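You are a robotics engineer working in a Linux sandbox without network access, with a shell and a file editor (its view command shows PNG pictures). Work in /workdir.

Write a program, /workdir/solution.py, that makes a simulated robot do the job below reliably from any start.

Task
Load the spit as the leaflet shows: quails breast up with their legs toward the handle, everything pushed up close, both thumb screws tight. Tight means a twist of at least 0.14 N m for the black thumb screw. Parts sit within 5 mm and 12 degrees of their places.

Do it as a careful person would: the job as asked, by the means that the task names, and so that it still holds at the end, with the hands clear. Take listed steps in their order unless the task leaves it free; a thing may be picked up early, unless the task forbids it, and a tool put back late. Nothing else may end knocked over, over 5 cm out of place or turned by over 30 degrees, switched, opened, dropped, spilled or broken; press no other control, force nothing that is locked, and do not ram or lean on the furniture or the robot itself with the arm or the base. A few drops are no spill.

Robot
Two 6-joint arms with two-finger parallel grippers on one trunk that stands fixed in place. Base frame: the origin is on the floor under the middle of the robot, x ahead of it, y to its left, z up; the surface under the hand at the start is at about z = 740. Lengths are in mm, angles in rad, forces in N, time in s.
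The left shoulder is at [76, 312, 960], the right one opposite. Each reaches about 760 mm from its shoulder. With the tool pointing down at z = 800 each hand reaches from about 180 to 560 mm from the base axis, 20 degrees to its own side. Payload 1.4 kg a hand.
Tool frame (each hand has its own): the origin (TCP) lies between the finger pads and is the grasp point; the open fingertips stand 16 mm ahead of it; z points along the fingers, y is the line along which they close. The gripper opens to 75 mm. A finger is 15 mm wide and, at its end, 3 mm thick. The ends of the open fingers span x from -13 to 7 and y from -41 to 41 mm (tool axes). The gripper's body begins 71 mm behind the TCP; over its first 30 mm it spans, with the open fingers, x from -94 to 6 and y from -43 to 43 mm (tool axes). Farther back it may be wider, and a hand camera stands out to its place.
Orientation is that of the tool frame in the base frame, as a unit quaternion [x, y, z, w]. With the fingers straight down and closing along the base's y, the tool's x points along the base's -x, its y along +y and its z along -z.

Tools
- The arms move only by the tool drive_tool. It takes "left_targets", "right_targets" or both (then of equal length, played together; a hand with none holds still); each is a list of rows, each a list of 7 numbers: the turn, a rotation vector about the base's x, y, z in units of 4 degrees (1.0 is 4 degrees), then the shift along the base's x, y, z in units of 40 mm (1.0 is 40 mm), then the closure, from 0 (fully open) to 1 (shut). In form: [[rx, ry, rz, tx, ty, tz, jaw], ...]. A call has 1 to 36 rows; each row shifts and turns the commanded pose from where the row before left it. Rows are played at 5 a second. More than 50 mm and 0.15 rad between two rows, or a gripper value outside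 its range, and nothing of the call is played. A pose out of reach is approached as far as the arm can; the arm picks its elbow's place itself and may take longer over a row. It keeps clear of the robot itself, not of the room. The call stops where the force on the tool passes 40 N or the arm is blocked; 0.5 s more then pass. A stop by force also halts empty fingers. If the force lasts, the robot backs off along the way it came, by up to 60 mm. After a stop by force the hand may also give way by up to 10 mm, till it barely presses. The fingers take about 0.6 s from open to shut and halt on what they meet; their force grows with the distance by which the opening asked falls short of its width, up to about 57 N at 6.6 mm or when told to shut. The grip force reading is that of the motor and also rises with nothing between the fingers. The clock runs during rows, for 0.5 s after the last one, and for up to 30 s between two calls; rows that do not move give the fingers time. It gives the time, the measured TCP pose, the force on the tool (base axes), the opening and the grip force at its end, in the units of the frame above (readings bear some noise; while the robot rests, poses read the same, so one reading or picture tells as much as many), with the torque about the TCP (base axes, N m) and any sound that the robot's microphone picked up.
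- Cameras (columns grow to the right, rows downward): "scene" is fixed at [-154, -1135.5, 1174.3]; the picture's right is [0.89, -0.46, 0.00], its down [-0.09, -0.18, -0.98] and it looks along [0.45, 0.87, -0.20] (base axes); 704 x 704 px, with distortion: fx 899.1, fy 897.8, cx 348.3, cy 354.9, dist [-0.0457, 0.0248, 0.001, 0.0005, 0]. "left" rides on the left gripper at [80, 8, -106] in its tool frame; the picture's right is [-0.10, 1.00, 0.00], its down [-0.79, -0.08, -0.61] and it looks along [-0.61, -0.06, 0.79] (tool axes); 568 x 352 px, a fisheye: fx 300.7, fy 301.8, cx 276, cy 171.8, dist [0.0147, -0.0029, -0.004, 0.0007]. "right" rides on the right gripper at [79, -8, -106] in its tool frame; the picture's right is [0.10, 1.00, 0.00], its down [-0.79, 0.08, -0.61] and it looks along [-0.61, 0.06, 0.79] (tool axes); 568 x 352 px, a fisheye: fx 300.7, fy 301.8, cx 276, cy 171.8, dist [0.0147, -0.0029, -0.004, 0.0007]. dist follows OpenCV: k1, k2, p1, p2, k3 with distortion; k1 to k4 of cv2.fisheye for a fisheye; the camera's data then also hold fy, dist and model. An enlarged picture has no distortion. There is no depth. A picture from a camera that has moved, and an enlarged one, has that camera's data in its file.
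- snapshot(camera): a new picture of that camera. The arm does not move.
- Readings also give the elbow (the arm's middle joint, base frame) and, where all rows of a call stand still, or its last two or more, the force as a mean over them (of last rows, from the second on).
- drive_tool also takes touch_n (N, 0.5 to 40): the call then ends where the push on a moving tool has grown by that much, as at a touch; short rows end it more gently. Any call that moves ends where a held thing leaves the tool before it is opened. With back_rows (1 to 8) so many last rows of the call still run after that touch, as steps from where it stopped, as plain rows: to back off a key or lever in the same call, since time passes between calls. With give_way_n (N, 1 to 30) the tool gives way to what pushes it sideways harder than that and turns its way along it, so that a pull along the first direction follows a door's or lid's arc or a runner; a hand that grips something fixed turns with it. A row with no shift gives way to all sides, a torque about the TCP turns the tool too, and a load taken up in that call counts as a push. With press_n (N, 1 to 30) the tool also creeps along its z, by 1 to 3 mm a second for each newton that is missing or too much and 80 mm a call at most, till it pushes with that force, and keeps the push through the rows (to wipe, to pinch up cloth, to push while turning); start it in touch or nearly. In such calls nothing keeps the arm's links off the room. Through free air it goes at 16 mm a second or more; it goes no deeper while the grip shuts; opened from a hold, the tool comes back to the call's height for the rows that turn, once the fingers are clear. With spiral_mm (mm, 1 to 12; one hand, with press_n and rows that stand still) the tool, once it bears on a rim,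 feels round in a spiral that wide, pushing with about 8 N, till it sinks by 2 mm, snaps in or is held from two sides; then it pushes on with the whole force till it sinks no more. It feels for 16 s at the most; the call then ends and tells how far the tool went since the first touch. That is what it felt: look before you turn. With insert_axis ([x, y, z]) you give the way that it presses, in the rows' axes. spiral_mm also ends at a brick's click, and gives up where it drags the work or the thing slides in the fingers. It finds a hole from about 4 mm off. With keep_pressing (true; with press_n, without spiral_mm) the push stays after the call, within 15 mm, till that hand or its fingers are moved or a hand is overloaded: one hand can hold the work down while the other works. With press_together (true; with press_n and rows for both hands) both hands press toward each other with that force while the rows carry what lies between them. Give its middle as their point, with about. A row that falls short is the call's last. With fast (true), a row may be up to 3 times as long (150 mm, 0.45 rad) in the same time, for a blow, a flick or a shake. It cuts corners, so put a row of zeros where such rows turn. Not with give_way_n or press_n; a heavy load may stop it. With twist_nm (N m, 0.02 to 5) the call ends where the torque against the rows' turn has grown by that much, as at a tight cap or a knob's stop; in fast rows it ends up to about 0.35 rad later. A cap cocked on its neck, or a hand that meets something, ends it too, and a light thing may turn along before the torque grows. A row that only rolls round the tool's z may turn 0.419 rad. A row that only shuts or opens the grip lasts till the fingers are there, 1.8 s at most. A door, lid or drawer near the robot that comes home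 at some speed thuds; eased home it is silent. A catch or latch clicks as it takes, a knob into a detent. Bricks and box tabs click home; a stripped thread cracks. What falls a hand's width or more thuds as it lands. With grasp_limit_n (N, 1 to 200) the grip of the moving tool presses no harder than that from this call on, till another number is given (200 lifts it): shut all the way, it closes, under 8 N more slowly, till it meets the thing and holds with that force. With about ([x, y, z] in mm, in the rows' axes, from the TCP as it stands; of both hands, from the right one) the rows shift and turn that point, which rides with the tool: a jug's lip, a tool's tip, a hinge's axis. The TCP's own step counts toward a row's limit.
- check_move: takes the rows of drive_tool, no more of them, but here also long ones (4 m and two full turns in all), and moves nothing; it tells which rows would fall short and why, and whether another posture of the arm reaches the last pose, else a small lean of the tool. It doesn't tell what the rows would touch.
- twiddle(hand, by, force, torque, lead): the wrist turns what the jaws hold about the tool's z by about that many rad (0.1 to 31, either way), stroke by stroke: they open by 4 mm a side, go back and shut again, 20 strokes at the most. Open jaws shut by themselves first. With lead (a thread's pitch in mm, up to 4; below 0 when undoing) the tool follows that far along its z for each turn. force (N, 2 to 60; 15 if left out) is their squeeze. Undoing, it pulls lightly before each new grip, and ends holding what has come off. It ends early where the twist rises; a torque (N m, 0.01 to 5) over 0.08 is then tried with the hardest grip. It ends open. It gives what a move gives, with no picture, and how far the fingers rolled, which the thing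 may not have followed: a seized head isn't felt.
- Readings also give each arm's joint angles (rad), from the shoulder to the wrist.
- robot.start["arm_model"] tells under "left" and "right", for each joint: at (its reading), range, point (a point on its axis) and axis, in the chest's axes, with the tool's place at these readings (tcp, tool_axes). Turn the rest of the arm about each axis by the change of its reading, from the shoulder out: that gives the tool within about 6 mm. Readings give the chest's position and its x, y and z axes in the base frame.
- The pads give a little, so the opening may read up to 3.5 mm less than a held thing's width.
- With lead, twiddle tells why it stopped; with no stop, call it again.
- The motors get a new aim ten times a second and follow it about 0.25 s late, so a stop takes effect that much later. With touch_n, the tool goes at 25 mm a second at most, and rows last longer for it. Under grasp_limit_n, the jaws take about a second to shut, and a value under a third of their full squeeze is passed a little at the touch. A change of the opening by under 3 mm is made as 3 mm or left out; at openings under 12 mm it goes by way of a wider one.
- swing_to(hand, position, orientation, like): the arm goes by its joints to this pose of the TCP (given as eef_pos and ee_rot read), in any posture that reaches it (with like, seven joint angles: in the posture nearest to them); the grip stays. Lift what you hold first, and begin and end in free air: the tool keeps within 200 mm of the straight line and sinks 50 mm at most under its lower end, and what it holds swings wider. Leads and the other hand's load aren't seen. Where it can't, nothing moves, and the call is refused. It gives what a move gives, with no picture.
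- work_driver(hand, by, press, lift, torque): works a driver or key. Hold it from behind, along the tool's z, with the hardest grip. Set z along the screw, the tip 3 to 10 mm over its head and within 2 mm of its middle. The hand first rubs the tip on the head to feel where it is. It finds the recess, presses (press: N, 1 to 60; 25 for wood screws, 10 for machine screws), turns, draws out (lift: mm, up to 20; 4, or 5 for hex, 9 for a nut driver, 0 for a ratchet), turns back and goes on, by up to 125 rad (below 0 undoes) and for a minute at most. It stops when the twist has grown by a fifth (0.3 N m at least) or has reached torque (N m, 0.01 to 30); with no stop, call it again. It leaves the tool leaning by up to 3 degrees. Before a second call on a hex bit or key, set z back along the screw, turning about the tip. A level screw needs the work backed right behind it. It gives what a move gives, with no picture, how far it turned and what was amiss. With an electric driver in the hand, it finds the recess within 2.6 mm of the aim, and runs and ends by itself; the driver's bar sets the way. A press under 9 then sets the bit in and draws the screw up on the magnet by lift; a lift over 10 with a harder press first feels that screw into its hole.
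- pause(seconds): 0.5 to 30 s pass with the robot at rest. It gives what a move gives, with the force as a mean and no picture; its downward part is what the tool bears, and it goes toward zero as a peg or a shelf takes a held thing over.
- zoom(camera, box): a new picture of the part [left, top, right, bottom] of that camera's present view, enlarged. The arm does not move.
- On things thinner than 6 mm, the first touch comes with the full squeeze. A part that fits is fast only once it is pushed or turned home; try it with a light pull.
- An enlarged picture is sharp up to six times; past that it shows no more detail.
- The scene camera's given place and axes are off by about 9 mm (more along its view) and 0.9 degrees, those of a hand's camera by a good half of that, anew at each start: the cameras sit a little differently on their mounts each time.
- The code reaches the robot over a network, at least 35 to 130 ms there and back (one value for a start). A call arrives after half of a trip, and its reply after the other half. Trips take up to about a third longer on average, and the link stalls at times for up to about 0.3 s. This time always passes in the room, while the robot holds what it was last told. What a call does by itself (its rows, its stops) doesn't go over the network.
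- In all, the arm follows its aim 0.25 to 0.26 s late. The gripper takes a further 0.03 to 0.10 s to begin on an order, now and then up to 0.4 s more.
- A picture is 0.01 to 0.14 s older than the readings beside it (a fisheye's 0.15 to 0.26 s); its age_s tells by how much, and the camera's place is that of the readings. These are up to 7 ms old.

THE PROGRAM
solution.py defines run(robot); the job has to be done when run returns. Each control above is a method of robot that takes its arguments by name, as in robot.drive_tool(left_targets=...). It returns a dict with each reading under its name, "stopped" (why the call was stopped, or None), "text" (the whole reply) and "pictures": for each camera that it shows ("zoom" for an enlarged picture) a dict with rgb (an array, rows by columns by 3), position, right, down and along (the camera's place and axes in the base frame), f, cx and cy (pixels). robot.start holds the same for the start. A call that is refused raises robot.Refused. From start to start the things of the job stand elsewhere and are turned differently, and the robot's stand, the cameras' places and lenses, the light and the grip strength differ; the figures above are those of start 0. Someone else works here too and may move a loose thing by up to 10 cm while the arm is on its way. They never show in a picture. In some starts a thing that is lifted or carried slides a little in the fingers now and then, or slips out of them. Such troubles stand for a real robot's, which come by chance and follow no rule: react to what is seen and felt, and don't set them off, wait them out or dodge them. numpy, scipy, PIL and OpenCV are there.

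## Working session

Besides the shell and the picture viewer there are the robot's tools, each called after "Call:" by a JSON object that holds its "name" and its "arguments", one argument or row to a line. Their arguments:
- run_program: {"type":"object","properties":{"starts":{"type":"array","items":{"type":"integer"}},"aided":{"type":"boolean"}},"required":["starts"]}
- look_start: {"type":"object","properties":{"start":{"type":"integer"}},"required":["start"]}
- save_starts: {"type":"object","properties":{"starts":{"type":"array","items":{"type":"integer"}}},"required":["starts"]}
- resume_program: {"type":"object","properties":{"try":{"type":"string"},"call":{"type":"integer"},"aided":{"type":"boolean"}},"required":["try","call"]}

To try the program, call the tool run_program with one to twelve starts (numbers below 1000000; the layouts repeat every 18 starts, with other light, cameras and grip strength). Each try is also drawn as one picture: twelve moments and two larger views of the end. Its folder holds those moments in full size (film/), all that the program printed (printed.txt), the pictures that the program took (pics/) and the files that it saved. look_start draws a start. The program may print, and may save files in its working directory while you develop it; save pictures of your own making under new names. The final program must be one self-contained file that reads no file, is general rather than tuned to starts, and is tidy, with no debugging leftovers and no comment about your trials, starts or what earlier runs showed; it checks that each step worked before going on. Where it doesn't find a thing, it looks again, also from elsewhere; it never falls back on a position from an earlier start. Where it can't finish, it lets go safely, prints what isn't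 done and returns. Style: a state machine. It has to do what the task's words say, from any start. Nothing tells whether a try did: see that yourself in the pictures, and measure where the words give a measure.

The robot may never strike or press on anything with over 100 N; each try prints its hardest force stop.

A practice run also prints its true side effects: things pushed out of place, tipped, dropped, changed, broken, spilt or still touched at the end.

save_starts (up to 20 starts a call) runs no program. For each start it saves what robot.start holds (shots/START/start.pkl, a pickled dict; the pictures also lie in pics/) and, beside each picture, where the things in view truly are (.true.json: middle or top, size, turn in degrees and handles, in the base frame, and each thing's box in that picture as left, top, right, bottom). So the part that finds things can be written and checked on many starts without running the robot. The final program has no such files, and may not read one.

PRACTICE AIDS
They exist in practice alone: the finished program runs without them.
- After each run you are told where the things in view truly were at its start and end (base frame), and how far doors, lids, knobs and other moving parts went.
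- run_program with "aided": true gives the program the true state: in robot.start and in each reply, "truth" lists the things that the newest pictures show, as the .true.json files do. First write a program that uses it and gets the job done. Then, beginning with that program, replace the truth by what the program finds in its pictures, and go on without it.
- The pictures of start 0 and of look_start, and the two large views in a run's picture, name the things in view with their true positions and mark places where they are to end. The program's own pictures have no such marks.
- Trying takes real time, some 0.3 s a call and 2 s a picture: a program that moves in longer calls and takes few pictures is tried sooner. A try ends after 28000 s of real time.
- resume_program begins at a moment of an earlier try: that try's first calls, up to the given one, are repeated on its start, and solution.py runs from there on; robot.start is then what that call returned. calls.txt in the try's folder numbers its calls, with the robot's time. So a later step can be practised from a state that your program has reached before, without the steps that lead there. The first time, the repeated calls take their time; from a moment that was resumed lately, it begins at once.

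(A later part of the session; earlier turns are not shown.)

```bash
cd /workdir && cat src/c_calib.py && cat exp_common.py exp9.py build.sh e.py
```

```text
# ---------------------------------------------------------------------------
# Self-calibration: bundle adjustment of the hand cameras' pictures
# ---------------------------------------------------------------------------
CALIBRATION_SPREAD = np.r_[deg([1.5, 1.0, 1.0, 3.0, 3.0, 3.0]), deg([0.5, 0.5, 0.5]), 4.0, 4.0, 9.0,
                           deg([0.4, 0.4, 0.4]), 2.5, 2.5, 2.5, 0.3]
POSE_SLACK = np.r_[deg([0.1, 0.1, 0.1]), 0.5, 0.5, 0.5]


def hand_in_picture(views):
    """Mask of the dark hand, which stays put while the rest of the picture changes."""
    brightest = np.percentile([view.rgb.max(2) for view in views], 80, axis=0)
    level = 0.62 * np.median(brightest[:100])
    return cv2.dilate((brightest < level).astype(np.uint8), np.ones((21, 21), np.uint8)) > 0


def feature_tracks(views):
    """Features matched over the views: for each sighting its view, its track and its ray."""
    sift = cv2.SIFT_create(1200, contrastThreshold=0.012)
    rays, marks = [], []
    for view in views:
        keys, descriptors = sift.detectAndCompute(cv2.cvtColor(view.rgb, cv2.COLOR_RGB2GRAY),
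                                                  (~view.blind).astype(np.uint8))
        rays.append(view.local_rays(np.array([key.pt for key in keys]) - 0.25))
        marks.append(np.sqrt(descriptors / descriptors.sum(1, keepdims=True)))
    parent = {}

    def root(key):
        while parent.setdefault(key, key) != key:
            key = parent[key]
        return key

    for i, j in itertools.combinations(range(len(views)), 2):
        likeness = marks[i] @ marks[j].T
        a, b = np.arange(len(likeness)), likeness.argmax(1)
        best, mutual = likeness[a, b], likeness.argmax(0)[b] == a
        likeness[a, b] = 0
        normals = unit(np.cross(rays[i] @ views[i].T[:3, :3].T, views[i].eye - views[j].eye))
        off_plane = np.abs((normals * (rays[j][b] @ views[j].T[:3, :3].T)).sum(1))
        keep = mutual & (1 - best < 0.64 * (1 - likeness.max(1))) & (off_plane < 0.22)
        a, b = a[keep], b[keep]
        if len(a) < 12:
            continue
        _, good = cv2.findEssentialMat(rays[i][a, :2] / rays[i][a, 2:], rays[j][b, :2] / rays[j][b, 2:],
                                       np.eye(3), cv2.RANSAC, 0.999, 0.004)
        if good is not None and good.sum() >= 12:
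            for x, y in zip(a[good.ravel() > 0], b[good.ravel() > 0]):
                parent[root((i, x))] = root((j, y))
    groups = {}
    for key in list(parent):
        groups.setdefault(root(key), []).append(key)
    tracks = [g for g in groups.values() if len(g) >= 3 and len({i for i, _ in g}) == len(g)]
    sightings = [(i, n, rays[i][k]) for n, track in enumerate(tracks) for i, k in track]
    if len(tracks) < 100:
        raise Trouble("too few features to calibrate the arms")
    return tuple(np.array(column) for column in zip(*sightings))


def summed(index, values, count):
    total = np.zeros((count,) + values.shape[1:])
    np.add.at(total, index, values)
    return total


def calibrate(arms, shots):
    """Fits the arms' calibration to shots (arm, motors, play, view) and corrects the views' poses."""
    views = [shot[3] for shot in shots]
    cam, track, rays = feature_tracks(views)
    cams, tracks, size = len(views), track.max() + 1, len(CALIBRATION_SPREAD)

    def predicted(shot, nudge=0.0):
        arm, motors, play, _ = shot
        arm = copy.copy(arm)
        arm.set_calibration(arm.calibration + nudge)
        return arm.tool_at(arm.joints_for(motors, play)) @ arm.mount

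    def sight_lines():
        T = np.array([view.T for view in views])[cam]
        return T[:, :3, 3], np.einsum("nij,nj->ni", T[:, :3, :3], rays)

    eyes, lines = sight_lines()
    across = np.eye(3) - lines[:, :, None] * lines[:, None, :]
    points = np.linalg.solve(summed(track, across, tracks) + 1e-9 * np.eye(3),
                             summed(track, across @ eyes[..., None], tracks))[..., 0]
    for scale in np.repeat([0.06, 0.02, 0.008, 0.003, 0.0015], 4):
        eyes, lines = sight_lines()
        distance = norm(points[track] - eyes)
        toward = (points[track] - eyes) / distance[:, None]
        error = (toward - lines)[..., None]
        weight = (1 / (0.7 * scale * (1 + (norm(error[..., 0]) / scale) ** 2)) ** 2)[:, None, None]
        by_point = (np.eye(3) - toward[:, :, None] * toward[:, None, :]) / distance[:, None, None]
        by_cam = np.concatenate([skew(lines), -by_point], 2)
        point_t, cam_t = weight * by_point.transpose(0, 2, 1), weight * by_cam.transpose(0, 2, 1)
        point_inverse = np.linalg.inv(summed(track, point_t @ by_point, tracks) + 1e-4 * np.eye(3))
        point_slope = summed(track, point_t @ error, tracks)
        mixed = np.zeros((tracks, cams, 6, 3))
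        mixed[track, cam] = cam_t @ by_point
        mixed = mixed.reshape(tracks, cams * 6, 3)
        reduced = mixed @ point_inverse
        cam_matrix = block_diag(*summed(cam, cam_t @ by_cam, cams)) - np.tensordot(reduced, mixed, ([0, 2], [0, 2]))
        cam_slope = summed(cam, cam_t @ error, cams).ravel() - (reduced @ point_slope).sum(0).ravel()

        tie = np.zeros((cams * 6, cams * 6 + size * len(arms)))
        tie[:, :cams * 6] = np.eye(cams * 6)
        gap = np.zeros(cams * 6)
        for i, shot in enumerate(shots):
            T = predicted(shot)
            gap[6 * i:6 * i + 6] = difference(views[i].T, T)
            for k, nudge in enumerate(np.diag(CALIBRATION_SPREAD * 1e-3)):
                change = difference(predicted(shot, nudge), T) / nudge[k]
                tie[6 * i:6 * i + 6, cams * 6 + size * arms.index(shot[0]) + k] = -change
        slack = np.tile(POSE_SLACK, cams)
        tie_weight = 1 / slack ** 2 / (1 + (gap / slack / (2500 * scale)) ** 2)
        prior = np.tile(CALIBRATION_SPREAD ** -2, len(arms))
        step = -np.linalg.solve(
            block_diag(cam_matrix, np.diag(prior)) + tie.T @ (tie_weight[:, None] * tie),
            np.r_[cam_slope, prior * np.concatenate([arm.calibration for arm in arms])] + tie.T @ (tie_weight * gap))
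        points -= (point_inverse @ (point_slope + (step[:cams * 6] @ mixed)[..., None]))[..., 0]
        for view, change in zip(views, step[:cams * 6].reshape(-1, 6)):
            view.T = pose(turn(change[:3]) @ view.T[:3, :3], view.eye + change[3:])
        for arm, change in zip(arms, step[cams * 6:].reshape(-1, size)):
            arm.set_calibration(arm.calibration + change)
    return gap.reshape(-1, 6), np.bincount(cam[norm(error[..., 0]) < 0.004], minlength=cams)


SURVEY_JOINTS = np.array([
    (-0.8, 0.0, 2.1, 0.8, 1.1, 1.7), (-0.35, 0.3, 1.85, 0.3, 1.3, 0.6), (-0.35, 0.55, 1.4, 1.0, 1.05, 0.8),
    (-0.2, 0.6, 1.4, 1.0, 1.0, 1.7), (-0.1, -0.1, 2.15, 0.35, 1.2, 0.5), (-0.2, -0.05, 1.9, 0.8, 1.15, -0.2),
    (0.1, 0.8, 0.9, 1.2, 1.1, -0.5), (-0.4, 0.8, 0.9, 1.4, 1.7, -1.7), (0.0, 0.2, 1.7, 0.7, 1.7, -0.7),
    (0.0, 0.6, 1.4, 1.0, 2.1, -1.7), (0.4, 0.5, 1.5, 0.8, 2.0, -1.4), (0.6, -0.1, 2.1, 1.0, 1.7, -1.4),
    (0.65, 0.1, 2.0, 0.75, 2.3, -0.2), (0.4, 0.7, 1.1, 1.4, 1.9, -0.3), (0.35, 0.5, 1.1, 1.3, 1.9, 0.9),
    (0.35, -0.3, 2.35, 0.45, 2.1, 0.8), (-0.1, 0.1, 1.7, 1.35, 1.6, 0.1)])


def survey(arms):
    """Both hands look over the table from many postures; returns the shots."""
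    def shoot(arm):
        view = arm.snapshot()
        return arm, arm.motors, arm.play, view

    shots = [shoot(arm) for arm in arms]
    for q in SURVEY_JOINTS:
        paths = {arm: arm.joint_path(q) for arm in arms}
        drive({arm: arm.rows_to(arm.aims_along(path + path[-1:]), itertools.repeat(FULL_OPENING))
               for arm, path in paths.items()})
        shots += [shoot(arm) for arm in arms]
    for arm in arms:
        views = [shot[3] for shot in shots if shot[0] is arm]
        blind = hand_in_picture(views)
        for view in views:
            view.blind = blind
    return shots


import pickle,time,os,sys,glob,traceback
np.set_printoptions(precision=1,suppress=True,linewidth=220,formatter={'float_kind':lambda x:'%.1f'%x})
def flat(p,yaw): return pose(turn([0,0,yaw]),p)
def show(T): return '%s x%s z%s'%(T[:3,3],np.round(T[:3,0]*57.3,1),np.round(T[:3,2]*57.3,1))
def dif(A,B):
    d=difference(A,B); return 'r%s d%s'%(d[:3]*57.3,d[3:])
def overlay(v,items=()):
    im=v.rgb[...,::-1].copy()
    for shape,T in items:
        for a in edges_in_view(shape,T,v)[1]: cv2.circle(im,tuple(int(x) for x in a*8),8,(0,0,255),-1,cv2.LINE_AA,3)
    return im
def pic(name,v,items=()): cv2.imwrite(name+'.png',overlay(v,items))
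def montage(ims,n=3,size=400,name='m.png'):
    m=[cv2.resize(cv2.imread(i) if isinstance(i,str) else i if isinstance(i,np.ndarray) else i.rgb[...,::-1],(size,size)) for i in ims]; m+=[m[0]*0]*(-len(m)%n)
    cv2.imwrite(name,np.vstack([np.hstack(m[i:i+n]) for i in range(0,len(m),n)]))
SPENT=collections.defaultdict(lambda:np.zeros(3)); LOG=[]; ROBOT=[None]
def log(*a):
    r=ROBOT[0]
    with open('log.txt','a') as f: print('%4d'%(r.calls if r else 0),*a,file=f)
class Proxy:
    def __init__(s,r,calls=0): s.r=r; s.calls=calls; s.start=r.start; s.Refused=r.Refused; s.last=s.read=r.start; s.truth=r.start.get('truth',[]); ROBOT[0]=s
    def __getattr__(s,n):
        f=getattr(s.r,n)
        def g(**k):
            s.calls+=1; t0=time.time(); before=s.last.get('time',0); s.last=f(**k); SPENT[n]+=np.array([1,time.time()-t0,s.last.get('time',before)-before])
            if 'left_width' in s.last: s.read=s.last
            if s.last.get('truth'): s.truth=s.last['truth']
            odd={a:b for a,b in s.last.items() if (a=='stopped' and b) or 'reach' in a or 'sound' in a or 'hear' in a}
            if odd: log('!!',n,str(odd)[:250])
            return s.last
        return g
def save(path,obj):
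    class P(pickle.Pickler):
        def persistent_id(s,o):
            if isinstance(o,Proxy): return 'robot'
            if isinstance(o,type) and globals().get(o.__name__) is o: return o.__name__
            if isinstance(o,Shape):
                for k,v in globals().items():
                    if v is o: return k
    with open(path,'wb') as f: P(f,2).dump(obj)
def load_state(path,robot=None):
    class U(pickle.Unpickler):
        def persistent_load(s,p): return robot if p=='robot' else globals()[p]
    return U(open(path,'rb')).load()
def key_of(r): return '%.1f_%d'%(r['time'],round(sum(r['left_joint angles'])*1e3+sum(r['right_joint angles'])*1e3))
def checkpoint(robot,name,state):
    r=robot.last if 'left_joint angles' in robot.last else robot.pause(seconds=.5)
    save('/workdir/state/%s.pkl'%key_of(r),(robot.calls,state)); log('CHECK',name,'call',robot.calls,'t',r['time'])
def restore(robot):
    p=Proxy(robot)
    if robot.start['time']<1: return p,None
    path='/workdir/state/%s.pkl'%key_of(robot.start)
    if not os.path.exists(path):
        path=min(glob.glob('/workdir/state/*.pkl'),key=lambda f:abs(float(os.path.basename(f).split('_')[0])-robot.start['time'])+.1*abs(int(f[:-4].split('_')[1])-int(key_of(robot.start).split('_')[1]))); print('nearest',path,key_of(robot.start))
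    p.calls,state=load_state(path,p); return p,state
TRUE_NAME={'bearing':'bearing','end fork':'end fork','double fork':'double','quail':'raw quail','handle':'handle','screw':'black'}
def true_near(name,P):
    c=[t for t in ROBOT[0].truth if TRUE_NAME.get(name,name) in t['name']] if ROBOT[0] else []
    if not c: return ''
    t=min(c,key=lambda t:norm(np.array(t['centre'])-P)); return 'TRUE %s y%d t%d'%([int(x) for x in t['centre']],t['yaw'],t['tilt'])
def spy():
    G=globals()
    def wrap(owner,name,after):
        f=owner[name] if isinstance(owner,dict) else getattr(owner,name)
        def g(*a,**k):
            t0=time.time(); r=f(*a,**k); after(r,time.time()-t0,*a,**k); return r
        owner.__setitem__(name,g) if isinstance(owner,dict) else setattr(owner,name,g)
    def located(r,dt,name,guesses,shifts,views,spread):
        T,f=r; who=sys._getframe(2).f_code.co_name
        if who not in('fit_at_spot','take_stock') or (len(guesses)<9 and f>.35 and len(views)<4): log(' ',who,name,'%.2f'%f,T[:3,3],'y%.1f'%np.degrees(np.arctan2(T[1,0],T[0,0])),dif(inverse(guesses[len(guesses)//2*(who=='fit_at_spot')])@T,np.eye(4)),true_near(name,T[:3,3]))
        if len(views)>3: return
        thin=[copy.copy(v) for v in views]
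        for v in thin: v.rgb=None; v.blind=np.packbits(v.blind)
        if hasattr(views[0],'call') and (who!='fit_at_spot' or len(guesses)<9): save('f%04d_%s_%s.pkl'%(ROBOT[0].calls,who,name[:2]),dict(name=name,guesses=guesses,shifts=shifts.astype(np.float32),views=thin,spread=spread,T=T,f=f,truth=true_near(name,T[:3,3])))
        if who=='fit_at_spot' and (len(guesses)>9 or f<.4): return
        cv2.imwrite('f%04d_%s.jpg'%(ROBOT[0].calls,who),np.hstack([cv2.resize(overlay(v,[(kind_of(name).shape,T)]),(400,400)) for v in views[:3]]))
    wrap(G,'locate',located)
    wrap(Arm,'_view',lambda v,dt,*a:setattr(v,'call',ROBOT[0].calls))
    wrap(Arm,'slide',lambda r,dt,arm,start,d,dist,limit,*a,**k:log('  slide',arm.name,'%.1f/%.1f'%(r,dist),dif(arm.tool,shifted(start,r*d)),arm.width))
    wrap(Arm,'settle',lambda r,dt,arm,goal,tol=1,*a,**k:log('  settle miss %.1f'%r,dif(arm.tool,goal),sys._getframe(2).f_code.co_name) if r>1.5*tol else 0)
    wrap(Loader,'rod_error',lambda r,dt,*a:log('  rod_error',r))
    wrap(Loader,'sight',lambda r,dt,j,arm,th:log('  sight',show(j.on_rod(arm.held_pose)),'roll %.0f'%(57.3*j.roll(arm.held_pose))))
    wrap(Loader,'best_reach',lambda r,dt,j,thing,o,s,goal:log('  best_reach',r[0].name,show(r[1].T),'from %.0f to %.0f goal %.0f'%(s,r[2],goal),'%.1fs'%dt))
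    wrap(G,'plan_transfer',lambda r,dt,*a:log('  transfer',r[0].arm.name,'c%.1f'%r[0].cost,show(r[0].grip.T),'to',show(r[1]),'%.1fs'%dt))
    wrap(Hands,'take',lambda r,dt,j,arm,thing,o,**k:log('  took',arm.name,thing.name,arm.width,show(o.T)))
    wrap(G,'best_mount',lambda r,dt,*a:log('  best_mount %.1f'%r[0],a[1].name,a[1].place) if sys._getframe(2).f_code.co_name in('fetch','clear') else 0)
    wrap(Finder,'identify',lambda r,dt,j,spot,names,vs:log('  identify',len(vs),spot[:2],len(names),'%.2f %.2f'%r[:2],r[2].name,r[2].place) if r[0]>.4 or len(vs)==3 else 0)
    wrap(Finder,'measure_rod',lambda r,dt,j:log('  rod',show(j.rod.T),j.length))
    wrap(Loader,'measure_on_rod',lambda r,dt,j,ts,*a:[log('  on rod',t.name,show(j.on_rod(t.T)),'roll %.0f'%(57.3*j.roll(t.T)),true_near(t.name,t.place)) for t in ts])
    wrap(Screwer,'measure_screw',lambda r,dt,j,t,f:log('  sunk %.1f'%r,show(t.T),show(f.T),true_near('screw',t.place)))
    wrap(Screwer,'best_swing',lambda r,dt,*a:log('  swing',r[0].name,show(r[1].T),r[2:],'%.1fs'%dt))
    wrap(Screwer,'best_azimuth',lambda r,dt,*a:log('  azimuth',r) if sys._getframe(2).f_code.co_name=='insert' else 0)
    follow=Arm.follow
    def followed(arm,path,*a,**k):
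        b=arm.tool; follow(arm,path,*a,**k)
        if 'twist_nm' in k: log('  stroke',dif(arm.tool,b),arm.torque*100,arm.width,arm.stopped)
    Arm.follow=followed
    let_go=Hands.let_go
    def letting(j,arm,spare):
        t=arm.held; up=t.name=='quail' and j.rod and j.on_spit(arm.held_pose)
        log('  let_go',t.name,show(j.on_rod(arm.held_pose)))
        if up and ROBOT[0].truth: ROBOT[0].snapshot(camera=arm.name); log('    before',true_near(t.name,arm.held_pose[:3,3]),'rod',j.rod.place,j.slot(j.station(arm.held_pose))[:3,3])
        let_go(j,arm,spare)
        if up and ROBOT[0].truth: ROBOT[0].snapshot(camera=arm.name); log('    after',true_near(t.name,t.place))
    Hands.let_go=letting
    trouble=Trouble.__init__
    def troubled(e,*a):
        trouble(e,*a); log('TROUBLE',type(e).__name__,*a,[f.name for f in traceback.extract_stack()[-9:-1] if f.name not in('g','enter','run')])
    Trouble.__init__=troubled
View.__setstate__=lambda s,d:s.__dict__.update({k:v for k,v in d.items() if k not in('_slopes','maps')})

STOP_AT=None; MAX_TROUBLES=4; SHORT=[[272.8, 440.9, 1009.6],[247.5, 479.0, 1010.8],[265.7, 457.6, 1010.6]]; LIMIT=6300
def shorten():
    global LEAFLET_STEPS
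    log('SHORT'); del LEAFLET_STEPS[2:7]
    LEAFLET_STEPS[2]=LEAFLET_STEPS[2]._replace(entry=0)
    def push(self):
        if len(self.loaded)==2: return 'inspect'
        self.push_home(self.part,self.step,self.flip,min(5*self.count("push the part home",6),25)); return 'inspect'
    def inspect(self,old=Job.inspect):
        if len(self.loaded)<2: return old(self)
        self.measure_on_rod(self.loaded[2:]+[self.part]); self.loaded.append(self.part); return 'fetch'
    Job.push,Job.inspect=push,inspect
def run(robot):
    spy(); robot,saved=restore(robot)
    job,state=saved or (Job(robot),'survey')
    if not saved: job.short=any(norm(np.subtract(robot.start['left_eef_pos'],p))<.3 for p in SHORT)
    if job.short: shorten()
    troubles=0; T0=time.time()
    try:
      while state and state!=STOP_AT:
        t0=time.time(); log('STATE',state,job.step.name if job.step else 'screw')
        state=job.enter(state); troubles+=state=='recover'
        if state not in('find_parts','finish',None): checkpoint(robot,'%s (%.0fs)'%(state,time.time()-t0),(job,state))
        if troubles>MAX_TROUBLES or time.time()-T0>LIMIT: print('cut off'); break
    except Exception: print(traceback.format_exc()[-500:]); log(traceback.format_exc())
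    finally: log('SPENT %.0f'%(time.time()-T0),time.process_time(),dict(SPENT)); print('loaded',len(job.loaded),'screws',len(job.screws))
#!/bin/bash
# lib.py = library + development helpers; solution.py = that + an experiment file
cd /workdir; cat src/[a-z]_*.py exp_common.py > lib.py; cat lib.py $1 > solution.py; python3 -m py_compile solution.py
import glob
def files(): return sorted(glob.glob('/workdir/src/*.py'))
def sub(a,b,path=None,all=False):
    hits=[f for f in ([path] if path else files()) if a in open(f).read()]
    assert len(hits)==1 or (all and hits),(hits,a[:70])
    for f in hits:
        s=open(f).read(); assert all or s.count(a)==1,('many',a[:70]); open(f,'w').write(s.replace(a,b))
def cut(a,b,new):
    """replace from a up to (not including) b"""
    hits=[f for f in files() if a in open(f).read()]; assert len(hits)==1,(hits,a[:70])
    s=open(hits[0]).read(); assert s.count(a)==1,('many',a); i=s.index(a); j=s.index(b,i+1) if b else len(s); open(hits[0],'w').write(s[:i]+new+s[j:])
```

```bash
cd /workdir && cat src/d_shapes.py src/e_fit.py src/f_world.py
```

```text
# ---------------------------------------------------------------------------
# Shapes: stacks of convex slices, used for seeing things and for keeping clear of them
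# ---------------------------------------------------------------------------
def square(x, half_y, half_z, y=0.0, z=0.0):
    """A rectangular ring across the x axis."""
    return np.array([(x, y + a * half_y, z + b * half_z) for a, b in ((1, 1), (-1, 1), (-1, -1), (1, -1))], float)


def lathe(profile, sides=20, y=0.0):
    """Rings round the x axis from pairs of place and radius."""
    angles = (np.arange(sides) + 0.5) * 2 * np.pi / sides
    return np.array([np.c_[np.full(sides, x), y + r * np.cos(angles), r * np.sin(angles)] for x, r in profile])


def upright(rings):
    """Rings round the x axis, stood up so that they run round the z axis."""
    return np.asarray(rings)[..., [1, 2, 0]]


def block(low, high):
    middle, half = (np.array(high) + low) / 2, (np.array(high) - low) / 2
    return np.array([square(x, half[1], half[2], middle[1], middle[2]) for x in (low[0], high[0])])


class Shape:
    """Solids, each a stack of rings, and marks, each a ring on a face with that face's normal."""

    def __init__(self, solids, marks=(), spacing=2.5):
        self.slices, self.pieces, edges = [], [], []
        for rings in map(np.asarray, solids):
            middles = rings.mean(1)
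            along = unit(np.cross(rings[0, 1] - rings[0, 0], rings[0, 2] - rings[0, 1]))
            along *= np.sign(along @ (middles[-1] - middles[0]))
            ahead = np.roll(rings, -1, 1)
            faces = unit(np.cross(ahead[1:] - rings[:-1], rings[1:] - ahead[:-1]))
            faces *= np.sign(((rings[1:] - middles[1:, None]) * faces).sum(-1))[..., None]
            caps = np.tile(along, (1, rings.shape[1], 1))
            layers = np.concatenate([-caps, faces, caps])
            edges += zip(*(a.reshape(-1, 3) for a in (rings, ahead, layers[:-1], layers[1:])))
            edges += zip(*(a.reshape(-1, 3) for a in (rings[:-1], rings[1:], faces, np.roll(faces, 1, 1))))
            for k, sides in enumerate(faces):
                normals = np.r_[sides, [-along, along]]
                self.pieces.append(rings[k:k + 2].reshape(-1, 3))
                self.slices.append((normals, (normals * np.r_[rings[k], middles[k:k + 2]]).sum(1)))
        for ring, normal in marks:
            edges += [(a, b, normal, normal) for a, b in zip(ring, np.roll(ring, -1, 0))]
        start, end, one, other = (np.array(column, float) for column in zip(*edges))
        counts = np.ceil(norm(end - start) / spacing).astype(int)
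        index = np.repeat(np.arange(len(counts)), counts)
        shares = np.concatenate([(np.arange(n) + 0.5) / n for n in counts])
        self.points = start[index] + (end - start)[index] * shares[:, None]
        self.tangents, self.faces = unit(end - start)[index], np.array([one[index], other[index]])
        bend = self.faces.prod(0).sum(1)
        self.sharp = (bend < 0.8) | (bend > 0.99999)
        self.corners = np.unique(np.r_[start, end], axis=0)
        self.hull = np.r_[self.corners, self.points[self.sharp]]
        self.low, self.high = self.corners.min(0), self.corners.max(0)

    def clearance(self, points, enough):
        """About how far the nearest point lies outside the shape, if that is less than enough."""
        near = points[((points > self.low - enough) & (points < self.high + enough)).all(1)]
        if not len(near):
            return enough
        return min(enough, *((near @ normals.T - levels).max(1).min() for normals, levels in self.slices))

    def hides(self, points, eye, grow=-0.3):
        """Which points lie behind the shape, as seen from eye."""
        hidden = np.zeros(len(points), bool)
        for normals, levels in self.slices:
            outside, rate = points @ normals.T - levels - grow, (eye - points) @ normals.T
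            crossing = -outside / np.where(np.abs(rate) < 1e-9, 1e-9, rate)
            hidden |= np.where(rate < 0, crossing, 0).max(1, initial=0) < np.where(rate >= 0, crossing, 1).min(1)
        return hidden

    def outline(self, eye):
        """The edge points that show from eye, and their tangents."""
        front = (self.faces * (eye - self.points)).sum(-1) > 0
        index = np.flatnonzero((front[0] != front[1]) | (self.sharp & front[0]))
        index = index[~self.hides(self.points[index], eye)]
        return self.points[index], self.tangents[index]


class Fleshy(Shape):
    """A rough solid whose outline is that of chains of balls (x, y, z, radius), mirrored in y."""

    def __init__(self, solids, chains):
        super().__init__(solids, spacing=6)
        balls = np.concatenate([np.linspace(a, b, int(norm(np.subtract(a, b)) / 2.5) + 2)
                                for chain in chains for a, b in zip(chain, chain[1:])])
        self.balls = np.unique(np.r_[balls, balls * [1, -1, 1, 1]], axis=0)

    def outline(self, eye):
        centres, radii = self.balls[:, :3], self.balls[:, 3]
        sight = unit(centres - eye)
        counts = (radii * 3).astype(int)
        ball = np.repeat(np.arange(len(radii)), counts)
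        angles = np.concatenate([np.arange(n) * 2 * np.pi / n for n in counts])[:, None]
        sideways = unit(np.cross(sight, EX + 0.3 * EY))
        outward = sideways[ball] * np.cos(angles) + np.cross(sight, sideways)[ball] * np.sin(angles)
        points = centres[ball] + outward * radii[ball, None]
        rays, limits = unit(points - eye), np.sqrt(1 - ((radii - 0.12) / norm(centres - eye)) ** 2)
        free = np.arange(len(points))
        for some in (slice(None, None, 6), slice(None)):
            free = free[~(rays[free] @ sight[some].T > limits[some]).any(1)]
        return points[free], np.cross(outward, sight[ball])[free]


def tine(start, end, y):
    return lathe([(start, 1.5), (end - np.sign(end) * 7, 1.5), (end, 0.5)], 8, y)


def hole_rims(half_length, half):
    return [(square(half_length, half, half), EX), (square(-half_length, half, half), -EX)]


def finger(side):
    return Shape([upright([square(z, (6.5 - back) / 2, thick / 2, (6.5 + back) / 2, side * thick / 2)
                           for z, back, thick in ((16, -5, 3), (-11, -32, 8), (-33, -65, 15), (-44, -94, 21),
                                                  (-75, -94, 24))])], spacing=5)


# Parts: x runs along the hole (for a screw: toward its tip) and z is up.
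BEARING = Shape([lathe([(-11.8, 16), (-6, 16), (-4, 13.5), (4, 13.5), (6, 16), (11.8, 16)], 24)], hole_rims(11.8, 6.5))
END_FORK = Shape([block((-11, -14, -11), (11, 14, 11)), upright(lathe([(11, 7), (21, 7)])),
                  tine(11, 46, 10.5), tine(11, 46, -10.5)],
                 hole_rims(11, 7) + [(upright(lathe([(21, 3.25)], 10))[0], EZ)])
DOUBLE_FORK = Shape([block((-7, -14, -11), (7, 14, 11))] +
                    [tine(7 * way, 42 * way, y) for way in (1, -1) for y in (10.5, -10.5)], hole_rims(7, 7))
SCREW = Shape([lathe([(-7, 12.3), (7, 12.3)], 24), lathe([(7, 5.5), (25, 5.5)], 16), lathe([(25, 2.5), (34, 2.5)], 10)])
HANDLE = Shape([lathe([(-50, 14.4), (-34, 14.4)], 8), lathe([(-34, 14.1), (45, 14.1), (50, 11)], 8)],
               [(square(-50, 6.5, 6.5), -EX)], spacing=4)
QUAIL = Fleshy([lathe([(-47, 19), (-35, 27), (22, 27), (47, 13)], 10) + 5.5 * EZ], [
    [(-34.7, 13.0, 4.9, 8.9), (-23.9, 5.9, 1.0, 18.5), (25.3, 2.2, -6.2, 12.1)],                             # flank
    [(-36.4, 9.9, 19.0, 8.8), (-24.8, 7.6, 20.4, 12.1), (-8.6, 9.6, 19.7, 9.5)],                             # breast
    [(6.1, 17.3, 15.2, 10.1), (26.8, 14.2, 16.2, 6.4), (38.7, 9.5, 11.7, 3.8), (43.5, 7.6, 10.0, 4.4)],      # leg
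    [(4.7, 12.3, -5.4, 13.4), (16.3, 11.1, -4.1, 13.6)],                                                     # thigh
    [(-21.7, 23.4, -3.1, 3.0), (-13.0, 25.0, -6.1, 3.9), (-39.3, 21.3, -14.1, 3.4)],                         # wing
    [(-42.1, 4.4, -10.9, 4.9), (-42.1, 0.0, -10.9, 4.9)],                                                    # neck
    [(29.7, 0.0, -8.8, 9.2), (41.5, 0.0, -9.8, 3.8)]])                                                       # tail

# Furniture. The stand's origin is the middle of its collar's face; x runs along the rod.
ROD_HEIGHT, ROD_LENGTH, POINT_LENGTH = 80.0, 448.0, 15.0
STAND = Shape([block((-89, -49.5, -ROD_HEIGHT), (0, 49.5, -70)), block((-73.5, -20.5, -70), (-14, 20.5, 21.5)),
               lathe([(-14, 13), (0, 13)]), upright(lathe([(37, 18), (49, 18)], 9)) - [44, 0, 0],
               block((-125, -4, -4), (-73.5, 4, 4))], spacing=5)
COLLAR = Shape([block((-40, -20.5, -60), (-14, 20.5, 21.5)), lathe([(-14, 13), (0, 13)]), block((0, -4, -4), (50, 4, 4))])
ROD = Shape([[square(0, 4, 4), square(ROD_LENGTH - POINT_LENGTH, 4, 4), square(ROD_LENGTH, 1, 1)]], spacing=4)
ROD_END = Shape([[square(-60, 4, 4), square(-POINT_LENGTH, 4, 4), square(0, 1, 1)]], spacing=2)
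HOLDER = Shape([block((-55, -25, -9), (55, 25, 9))], spacing=6)
TRAY = Shape([block((-200, -57.5, -7), (200, 57.5, -3))] +
             [block((-200, y - 2, -3), (200, y + 2, 7)) for y in (-55.5, 55.5)] +
             [block((x - 2, -57.5, -3), (x + 2, 57.5, 7)) for x in (-198, 198)], spacing=10)
LEAFLET = Shape([[np.array([(x, 0, 0), (x, 192, 0), (x, 192, 264), (x, 136, 264)], float) for x in (-210, 210)]],
                spacing=15)

# The robot: its base in the base frame, its hand in the tool frame.
ROBOT_BASE = Shape([block((-200, -465, 600), (160, 465, 862)), block((-200, -70, 862), (60, 70, 1400))] +
                   [block((-10, y - 65, 862), (125, y + 65, 1000)) for y in (-300, 300)], spacing=25)
FINGERS = {1: finger(1), -1: finger(-1)}
PALM = Shape([block((-94, -43, -101), (7, 43, -71)), upright(lathe([(-200, 32), (-101, 32)], 8)) - [44, 0, 0],
              block((-20, -12, -122), (75, 12, -108)), block((66, -24, -130), (102, 24, -94))], spacing=10)

# ---------------------------------------------------------------------------
# Fitting shapes to the edges in pictures
# ---------------------------------------------------------------------------
def sample(image, pixels):
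    flat = np.asarray(pixels, np.float32).reshape(-1, pixels.shape[-2], 2)
    return cv2.remap(image, flat, None, cv2.INTER_LINEAR, borderMode=cv2.BORDER_REPLICATE).reshape(
        pixels.shape[:-1] + image.shape[2:])


def edges_in_view(shape, T, view):
    """The visible edge points: places, pixels and the edges' normals in the picture."""
    points, tangents = shape.outline(apply(inverse(T), view.eye))
    points = apply(T, points)
    pixels = view.project(points)
    along = view.project(points + 0.5 * tangents @ T[:3, :3].T) - pixels
    keep = view.shows(pixels, 4) & (norm(along) > 0.12 * view.scale(T[:3, 3]))
    for thing in view.screens:
        keep[keep] = ~thing.hides(points[keep], view.eye)
    return points[keep], pixels[keep], unit(along[keep])[:, ::-1] * [1, -1]


def edge_offsets(view, pixels, normals, span):
    """For each pixel, how far along its normal the likeliest edge lies, and how clear that edge is."""
    blur = max(0.9, span / 7)
    steps = np.arange(-np.ceil(span / blur * 1.5), np.ceil(span / blur * 1.5) + 1) * blur / 1.5
    slopes = sample(view.slopes(blur), pixels[:, None] + steps[:, None] * normals[:, None]).reshape(
        len(pixels), len(steps), 2, 3)
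    across = norm(np.einsum("nskc,nk->nsc", slopes, normals))
    aslant = norm(np.einsum("nskc,nk->nsc", slopes, normals[:, ::-1] * [1, -1]))
    strength = np.maximum(across - 1.5 * aslant, 0)
    before, here, after = across[:, :-2], across[:, 1:-1], across[:, 2:]
    clear = (strength ** 2 / (strength ** 2 + FAINT_EDGE ** 2))[:, 1:-1] * ((here > before) & (here >= after))
    best = (clear * (strength[:, 1:-1] + 1e-6) ** 0.25 * np.exp(-(steps[1:-1] / span) ** 2 * 1.5)).argmax(1)
    before, here, after, clear = (a[np.arange(len(best)), best] for a in (before, here, after, clear))
    finer = np.clip((after - before) / np.maximum(4 * here - 2 * before - 2 * after, 1e-9), -0.5, 0.5)
    return steps[best + 1] + finer * blur / 1.5, clear


FAINT_EDGE = 0.012


def fit(shape, T, views, spread, spans=(3, 2.5, 1.8, 1.2, 0.8), view_slack=0.9):
    """Pose near T at which the shape's edges match the views, and the share of its edges that were found.

    spread is how far the pose may stray: turns about and shifts along the shape's axes."""
    first = T
    shifts = np.zeros((len(views), 2))
    found = 0.0
    for span in spans:
        size = 6 + shifts.size
        weights = np.r_[np.asarray(spread, float) ** -2, np.full(shifts.size, view_slack ** -2)]
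        matrix = np.diag(weights)
        slope = -weights * np.r_[difference(inverse(first) @ T, np.eye(4)), shifts.ravel()]
        lines = []
        for i, view in enumerate(views):
            points, pixels, normals = edges_in_view(shape, T, view)
            if len(points) < 8:
                continue
            scale = view.scale(T[:3, 3])
            offsets, clear = edge_offsets(view, pixels + shifts[i] * scale, normals, max(span * scale, 2.0))
            moved = np.stack([((view.project(points + axis) - pixels) * normals).sum(1) for axis in T[:3, :3].T], 1)
            rows = np.zeros((len(points), size))
            rows[:, :3], rows[:, 3:6] = np.cross(apply(inverse(T), points), moved) / scale, moved / scale
            rows[:, 6 + 2 * i:8 + 2 * i] = normals
            lines.append(np.c_[rows, offsets / scale, clear, np.full(len(points), max(0.35 * span, 0.8 / scale))])
        if not lines:
            return T, 0.0
        lines = np.concatenate(lines)
        rows, offsets, clear, noise = lines[:, :size], *lines[:, size:].T
        step = np.zeros(size)
        for _ in range(4):
            agree = clear / (1 + ((offsets - rows @ step) / noise) ** 2) ** 2
            weighted = rows.T * agree / (3 * noise) ** 2
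            step = np.linalg.solve(matrix + weighted @ rows, slope + weighted @ offsets)
        T = T @ pose(turn(step[:3]), step[3:6])
        shifts += step[6:].reshape(-1, 2)
        found = np.mean(clear * (np.abs(offsets - rows @ step) < 1.5 * noise))
    return T, found


@functools.lru_cache(maxsize=14)
def edge_maps(view, shrink):
    """For eight edge directions, how near each pixel of the shrunk picture is to such an edge, less the clutter."""
    blind = view.blind[::shrink, ::shrink]
    slopes = view.slopes(0.9 * shrink)[::shrink, ::shrink].reshape(*blind.shape, 2, 3)
    channel = (slopes ** 2).sum(2).argmax(2)
    slope = np.take_along_axis(slopes, channel[..., None, None], 3)[..., 0]
    strength, angle = cv2.cartToPolar(slope[..., 0], slope[..., 1])
    pixels = np.stack(np.meshgrid(*map(np.arange, blind.shape[::-1])), -1)
    way = np.dstack([np.cos(angle), np.sin(angle)])
    crest = (strength >= sample(strength, pixels + way)) & (strength >= sample(strength, pixels - way))
    faint = max(FAINT_EDGE * 1.3, 3.5 * float(np.median(strength)))
    clear = (crest & ~blind) * strength ** 2 / (strength ** 2 + faint ** 2)
    maps = []
    for k in range(8):
        near = clear * cv2.pow(np.cos(angle - k * np.pi / 8), 14)
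        near = cv2.GaussianBlur(cv2.dilate(near, np.ones((3, 3), np.uint8)), (0, 0), 0.8)
        maps.append(np.pad(100 * (near - 0.7 * cv2.blur(near, (31, 31))), 1).round().astype(np.int8))
    return np.array(maps)


def grid(reach, step=2.0):
    """Shifts that fill a box with the given half sizes."""
    axes = [np.arange(-(r // step), r // step + 1) * step for r in reach]
    return np.stack(np.meshgrid(*axes), -1).reshape(-1, 3)


def match(shape, T, shifts, views):
    """How well the shape's edges match the views at T, for each of the shifts."""
    total, weight = np.zeros(len(shifts)), 1e-9
    for view in views:
        _, pixels, normals = edges_in_view(shape, T, view)
        if len(pixels) < 8:
            continue
        every = len(pixels) // 90 + 1
        shrink = max(1, int(view.scale(T[:3, 3]) / 1.2))
        maps = edge_maps(view, shrink)
        moves = np.rint((view.project(T[:3, 3] + shifts) - view.project(T[:3, 3])) / shrink).clip(-999, 999).astype(int)
        _, first, back = np.unique(moves @ [1, 2048], return_index=True, return_inverse=True)
        spots, moves = np.rint(pixels[::every] / shrink).astype(np.int32) + 1, moves[first].astype(np.int32)
        bins = np.rint(np.arctan2(normals[::every, 1], normals[::every, 0]) * 8 / np.pi).astype(int) % 8
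        _, height, width = maps.shape
        rows = (spots[:, 1:] + moves[:, 1]).clip(0, height - 1) + (bins[:, None] * height).astype(np.int32)
        scores = maps.take(rows * width + (spots[:, :1] + moves[:, 0]).clip(0, width - 1))
        total += scores.sum(0, dtype=np.int32)[back] * (0.01 * len(pixels) / len(spots))
        weight += len(pixels)
    return total / weight


def search(shape, guesses, shifts, views, spread, best_of=3, **options):
    """The best fit among the guesses, each tried with all the shifts."""
    tried = []
    for T in guesses:
        scores = match(shape, T, shifts, views) - 0.001 * norm(shifts)
        tried.append((scores.max(), shifted(T, shifts[scores.argmax()])))
    tried.sort(key=lambda entry: -entry[0])
    return max((fit(shape, T, views, spread, **options) for _, T in tried[:best_of]), key=lambda result: result[1])

# ---------------------------------------------------------------------------
# The room as far as it is known, and moves that keep clear of it
# ---------------------------------------------------------------------------
class Thing:
    def __init__(self, name, shape, T):
        self.name, self.shape = name, shape
        self.put(T)

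    def put(self, T):
        self.T = T
        corners = apply(T, self.shape.corners)
        self.low, self.high = corners.min(0), corners.max(0)

    @property
    def place(self):
        return self.T[:3, 3]

    def hides(self, points, eye, grow=-0.3):
        into = inverse(self.T)
        return self.shape.hides(apply(into, points), apply(into, eye), grow)

    def gap(self, other, enough):
        if (self.low > other.high + enough).any() or (other.low > self.high + enough).any():
            return enough
        T = inverse(self.T) @ other.T
        return min(self.shape.clearance(apply(T, other.shape.hull), enough),
                   other.shape.clearance(apply(inverse(T), self.shape.hull), enough))


def hand_at(T, opening):
    return [Thing("finger", FINGERS[side], T @ pose(None, EY * side * opening / 2)) for side in (1, -1)] + [
        Thing("palm", PALM, T)]


PARKED = np.array([-0.95, -0.1, 1.85, 1.3, 1.57, -0.5])
READY = np.array([-0.1, -0.05, 1.75, 1.2, 1.57, 0.0])
ROOMY, TABLE = 14.0, 740.0


class World:
    def __init__(self):
        self.things = [Thing("robot", ROBOT_BASE, np.eye(4))]

    def named(self, *names):
        return [thing for thing in self.things if thing.name in names]

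    def gap(self, pieces, skip=(), enough=ROOMY):
        """The least distance from the pieces to the things that are not skipped."""
        least = enough
        for thing in self.things:
            if thing not in skip:
                for piece in pieces:
                    least = min(least, piece.gap(thing, max(least, 0.0)))
        return least

    def arm_gap(self, arm, q, enough=ROOMY):
        """The room round a hand and its load; height above the table counts for less, as things may be moved on it."""
        T = arm.tool_at(q)
        pieces = hand_at(T, arm.width)
        if arm.held:
            pieces.append(Thing(arm.held.name, arm.held.shape, T @ inverse(arm.grasp)))
        return self.gap(pieces, (arm.held,), min(enough, 0.35 * (min(piece.low[2] for piece in pieces) - TABLE)))

    def escape(self, arm, q):
        """Postures, a small step apart, that lead from q out to where there is room."""
        start, first = arm.tool_at(q), self.arm_gap(arm, q)
        out = unit(unit((shoulder(arm.side) - start[:3, 3]) * [1, 1, 0]) + EZ - 2 * start[:3, 2])
        sizes = np.repeat([0.08, 9.0], 3)
        moves = np.r_[np.diag(sizes), -np.diag(sizes), [np.r_[0, 0, 0, 9 * way] for way in (out, -start[:3, 2])]]
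        queue, seen, best = [(0.0, 0, np.zeros(6), [q], first)], set(), (first, [q])
        for _ in range(120):
            if not queue or best[0] >= ROOMY:
                break
            _, _, offset, way, gap = heapq.heappop(queue)
            best = max(best, (gap, way), key=lambda entry: entry[0])
            for move in offset + moves if gap < ROOMY else ():
                cell = tuple(np.rint(1.5 * move / sizes))
                q = None if cell in seen else arm.reach(pose(turn(move[:3]) @ start[:3, :3], start[:3, 3] + move[3:]), 0.03)
                seen.add(cell)
                room = -np.inf if q is None else self.arm_gap(arm, q)
                if room > min(first, 3.0) - 1.5:
                    heapq.heappush(queue, (0.1 * len(way) - room - 0.07 * move[3:] @ out, len(seen), move, way + [q], room))
        return best[1]

    def stopovers(self, arm, ends):
        """Postures by way of which an arm may go between two ends, each after its penalty."""
        chance = np.random.default_rng(0)
        yield 0, READY
        for q in ends:
            T = arm.tool_at(q)
            inward = unit((shoulder(arm.side) - T[:3, 3]) * [1, 1, 0])
            for shift in (-50 * T[:3, 2], 50 * EZ + 15 * inward, 120 * EZ + 50 * inward, 30 * EZ + 90 * inward, 70 * inward):
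                yield 0, arm.reach(shifted(T, shift))
            for _ in range(16):
                shift = chance.normal(40 * (EZ + inward), 50)
                yield 250, arm.reach(pose(turn(chance.normal(0, 0.25, 3)) @ T[:3, :3], T[:3, 3] + shift))

    def route(self, arm, goal):
        """Joint postures, one for each row, that lead to the goal with room to spare."""
        out, back = self.escape(arm, arm.q), self.escape(arm, goal)
        stops = [(0, out[-1]), (0, back[-1])] + [stop for stop in self.stopovers(arm, (out[-1], back[-1])) if stop[1] is not None]
        penalties, stops = (np.array(column) for column in zip(*stops))
        lengths = norm((stops[:, None] - stops) * [500, 500, 400, 250, 200, 110])

        @functools.cache
        def room(a, b):
            least = ROOMY
            for share in sorted(np.linspace(0, 1, int(lengths[a, b] / 20) + 2), key=lambda share: share * 5.1 % 1):
                least = self.arm_gap(arm, stops[a] + (stops[b] - stops[a]) * share, least) if least > 0.5 * most - 1 else least
            return least

        most = min(self.arm_gap(arm, q) for q in stops[:2])
        for needed in (most - 2, 0.5 * most - 1):
            costs = lengths + 60 + penalties
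            while (towards := dijkstra(costs.T, indices=1, return_predecessors=True)[1])[0] >= 0:
                way = [0]
                while way[-1] != 1:
                    way.append(towards[way[-1]])
                blocked = next((leg for leg in zip(way, way[1:]) if room(*sorted(leg)) <= needed), None)
                if not blocked:
                    middle = [q for a, b in zip(way, way[1:]) for q in arm.joint_path(stops[b], start=stops[a])]
                    return out[1:] + middle + back[-2::-1]
                costs[blocked] = costs[blocked[::-1]] = np.inf
        raise Trouble("no clear way for the %s arm" % arm.name)

    def travel(self, arm, goal):
        for _ in range(3):
            arm.follow(self.route(arm, goal))
            if arm.in_step:
                return
            arm.regain_aim()
        raise Trouble("the %s arm does not get to where it is sent" % arm.name)

    def hidden(self, point, eye, target):
        near = point + 22 * unit(eye - point)
        return any(thing.hides(near[None], eye, 3)[0] for thing in self.things if thing not in target)

    def screen(self, views, point, radius, target=()):
        """Tells the views which things may hide part of what lies round a point."""
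        for view in views:
            line = np.linspace(point, view.eye, 12)
            view.screens = [thing for thing in self.things if thing not in target and
                            ((line > thing.low - radius) & (line < thing.high + radius)).all(1).any()]
        return views

    def viewpoint(self, arm, point, target=(), unlike=(), distance=190.0, wish=None):
        """A posture in which the hand's camera sees a point: about along wish, or else not along the lines in unlike."""
        options = []
        for roll, tilt, toward in itertools.product(np.arange(-2.4, 2.5, 0.4), (0.0, 0.3, 0.6, 0.9), np.arange(8) * np.pi / 4):
            R = turn(tilt * np.array([np.cos(toward), np.sin(toward), 0])) @ turn(roll * EZ) @ np.diag([-1.0, 1, -1])
            line = R @ arm.mount[:3, :3] @ unit([0, -0.27, 1])
            if wish is None:
                cost = 6 * max([line @ other - 0.7 for other in unlike] + [0]) + 4 * max(line[2] + 0.75, 0)
            else:
                cost = 3 * norm(line - wish)
            for far in (1.0, 1.35, 1.8) if cost < 2.5 and (tilt or not toward) else ():
                eye = point - line * distance * far
                q = arm.reach(pose(R, eye - R @ arm.mount[:3, 3]), 0.1)
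                if q is not None:
                    options.append((cost + 0.25 * norm(q - arm.q) + 1.2 * far, q, eye))
        for _, q, eye in sorted(options, key=lambda option: option[0]):
            if self.arm_gap(arm, q, 20) >= 20 and not self.hidden(point, eye, target):
                return q
        raise Trouble("the %s hand finds no place to look from" % arm.name)
```

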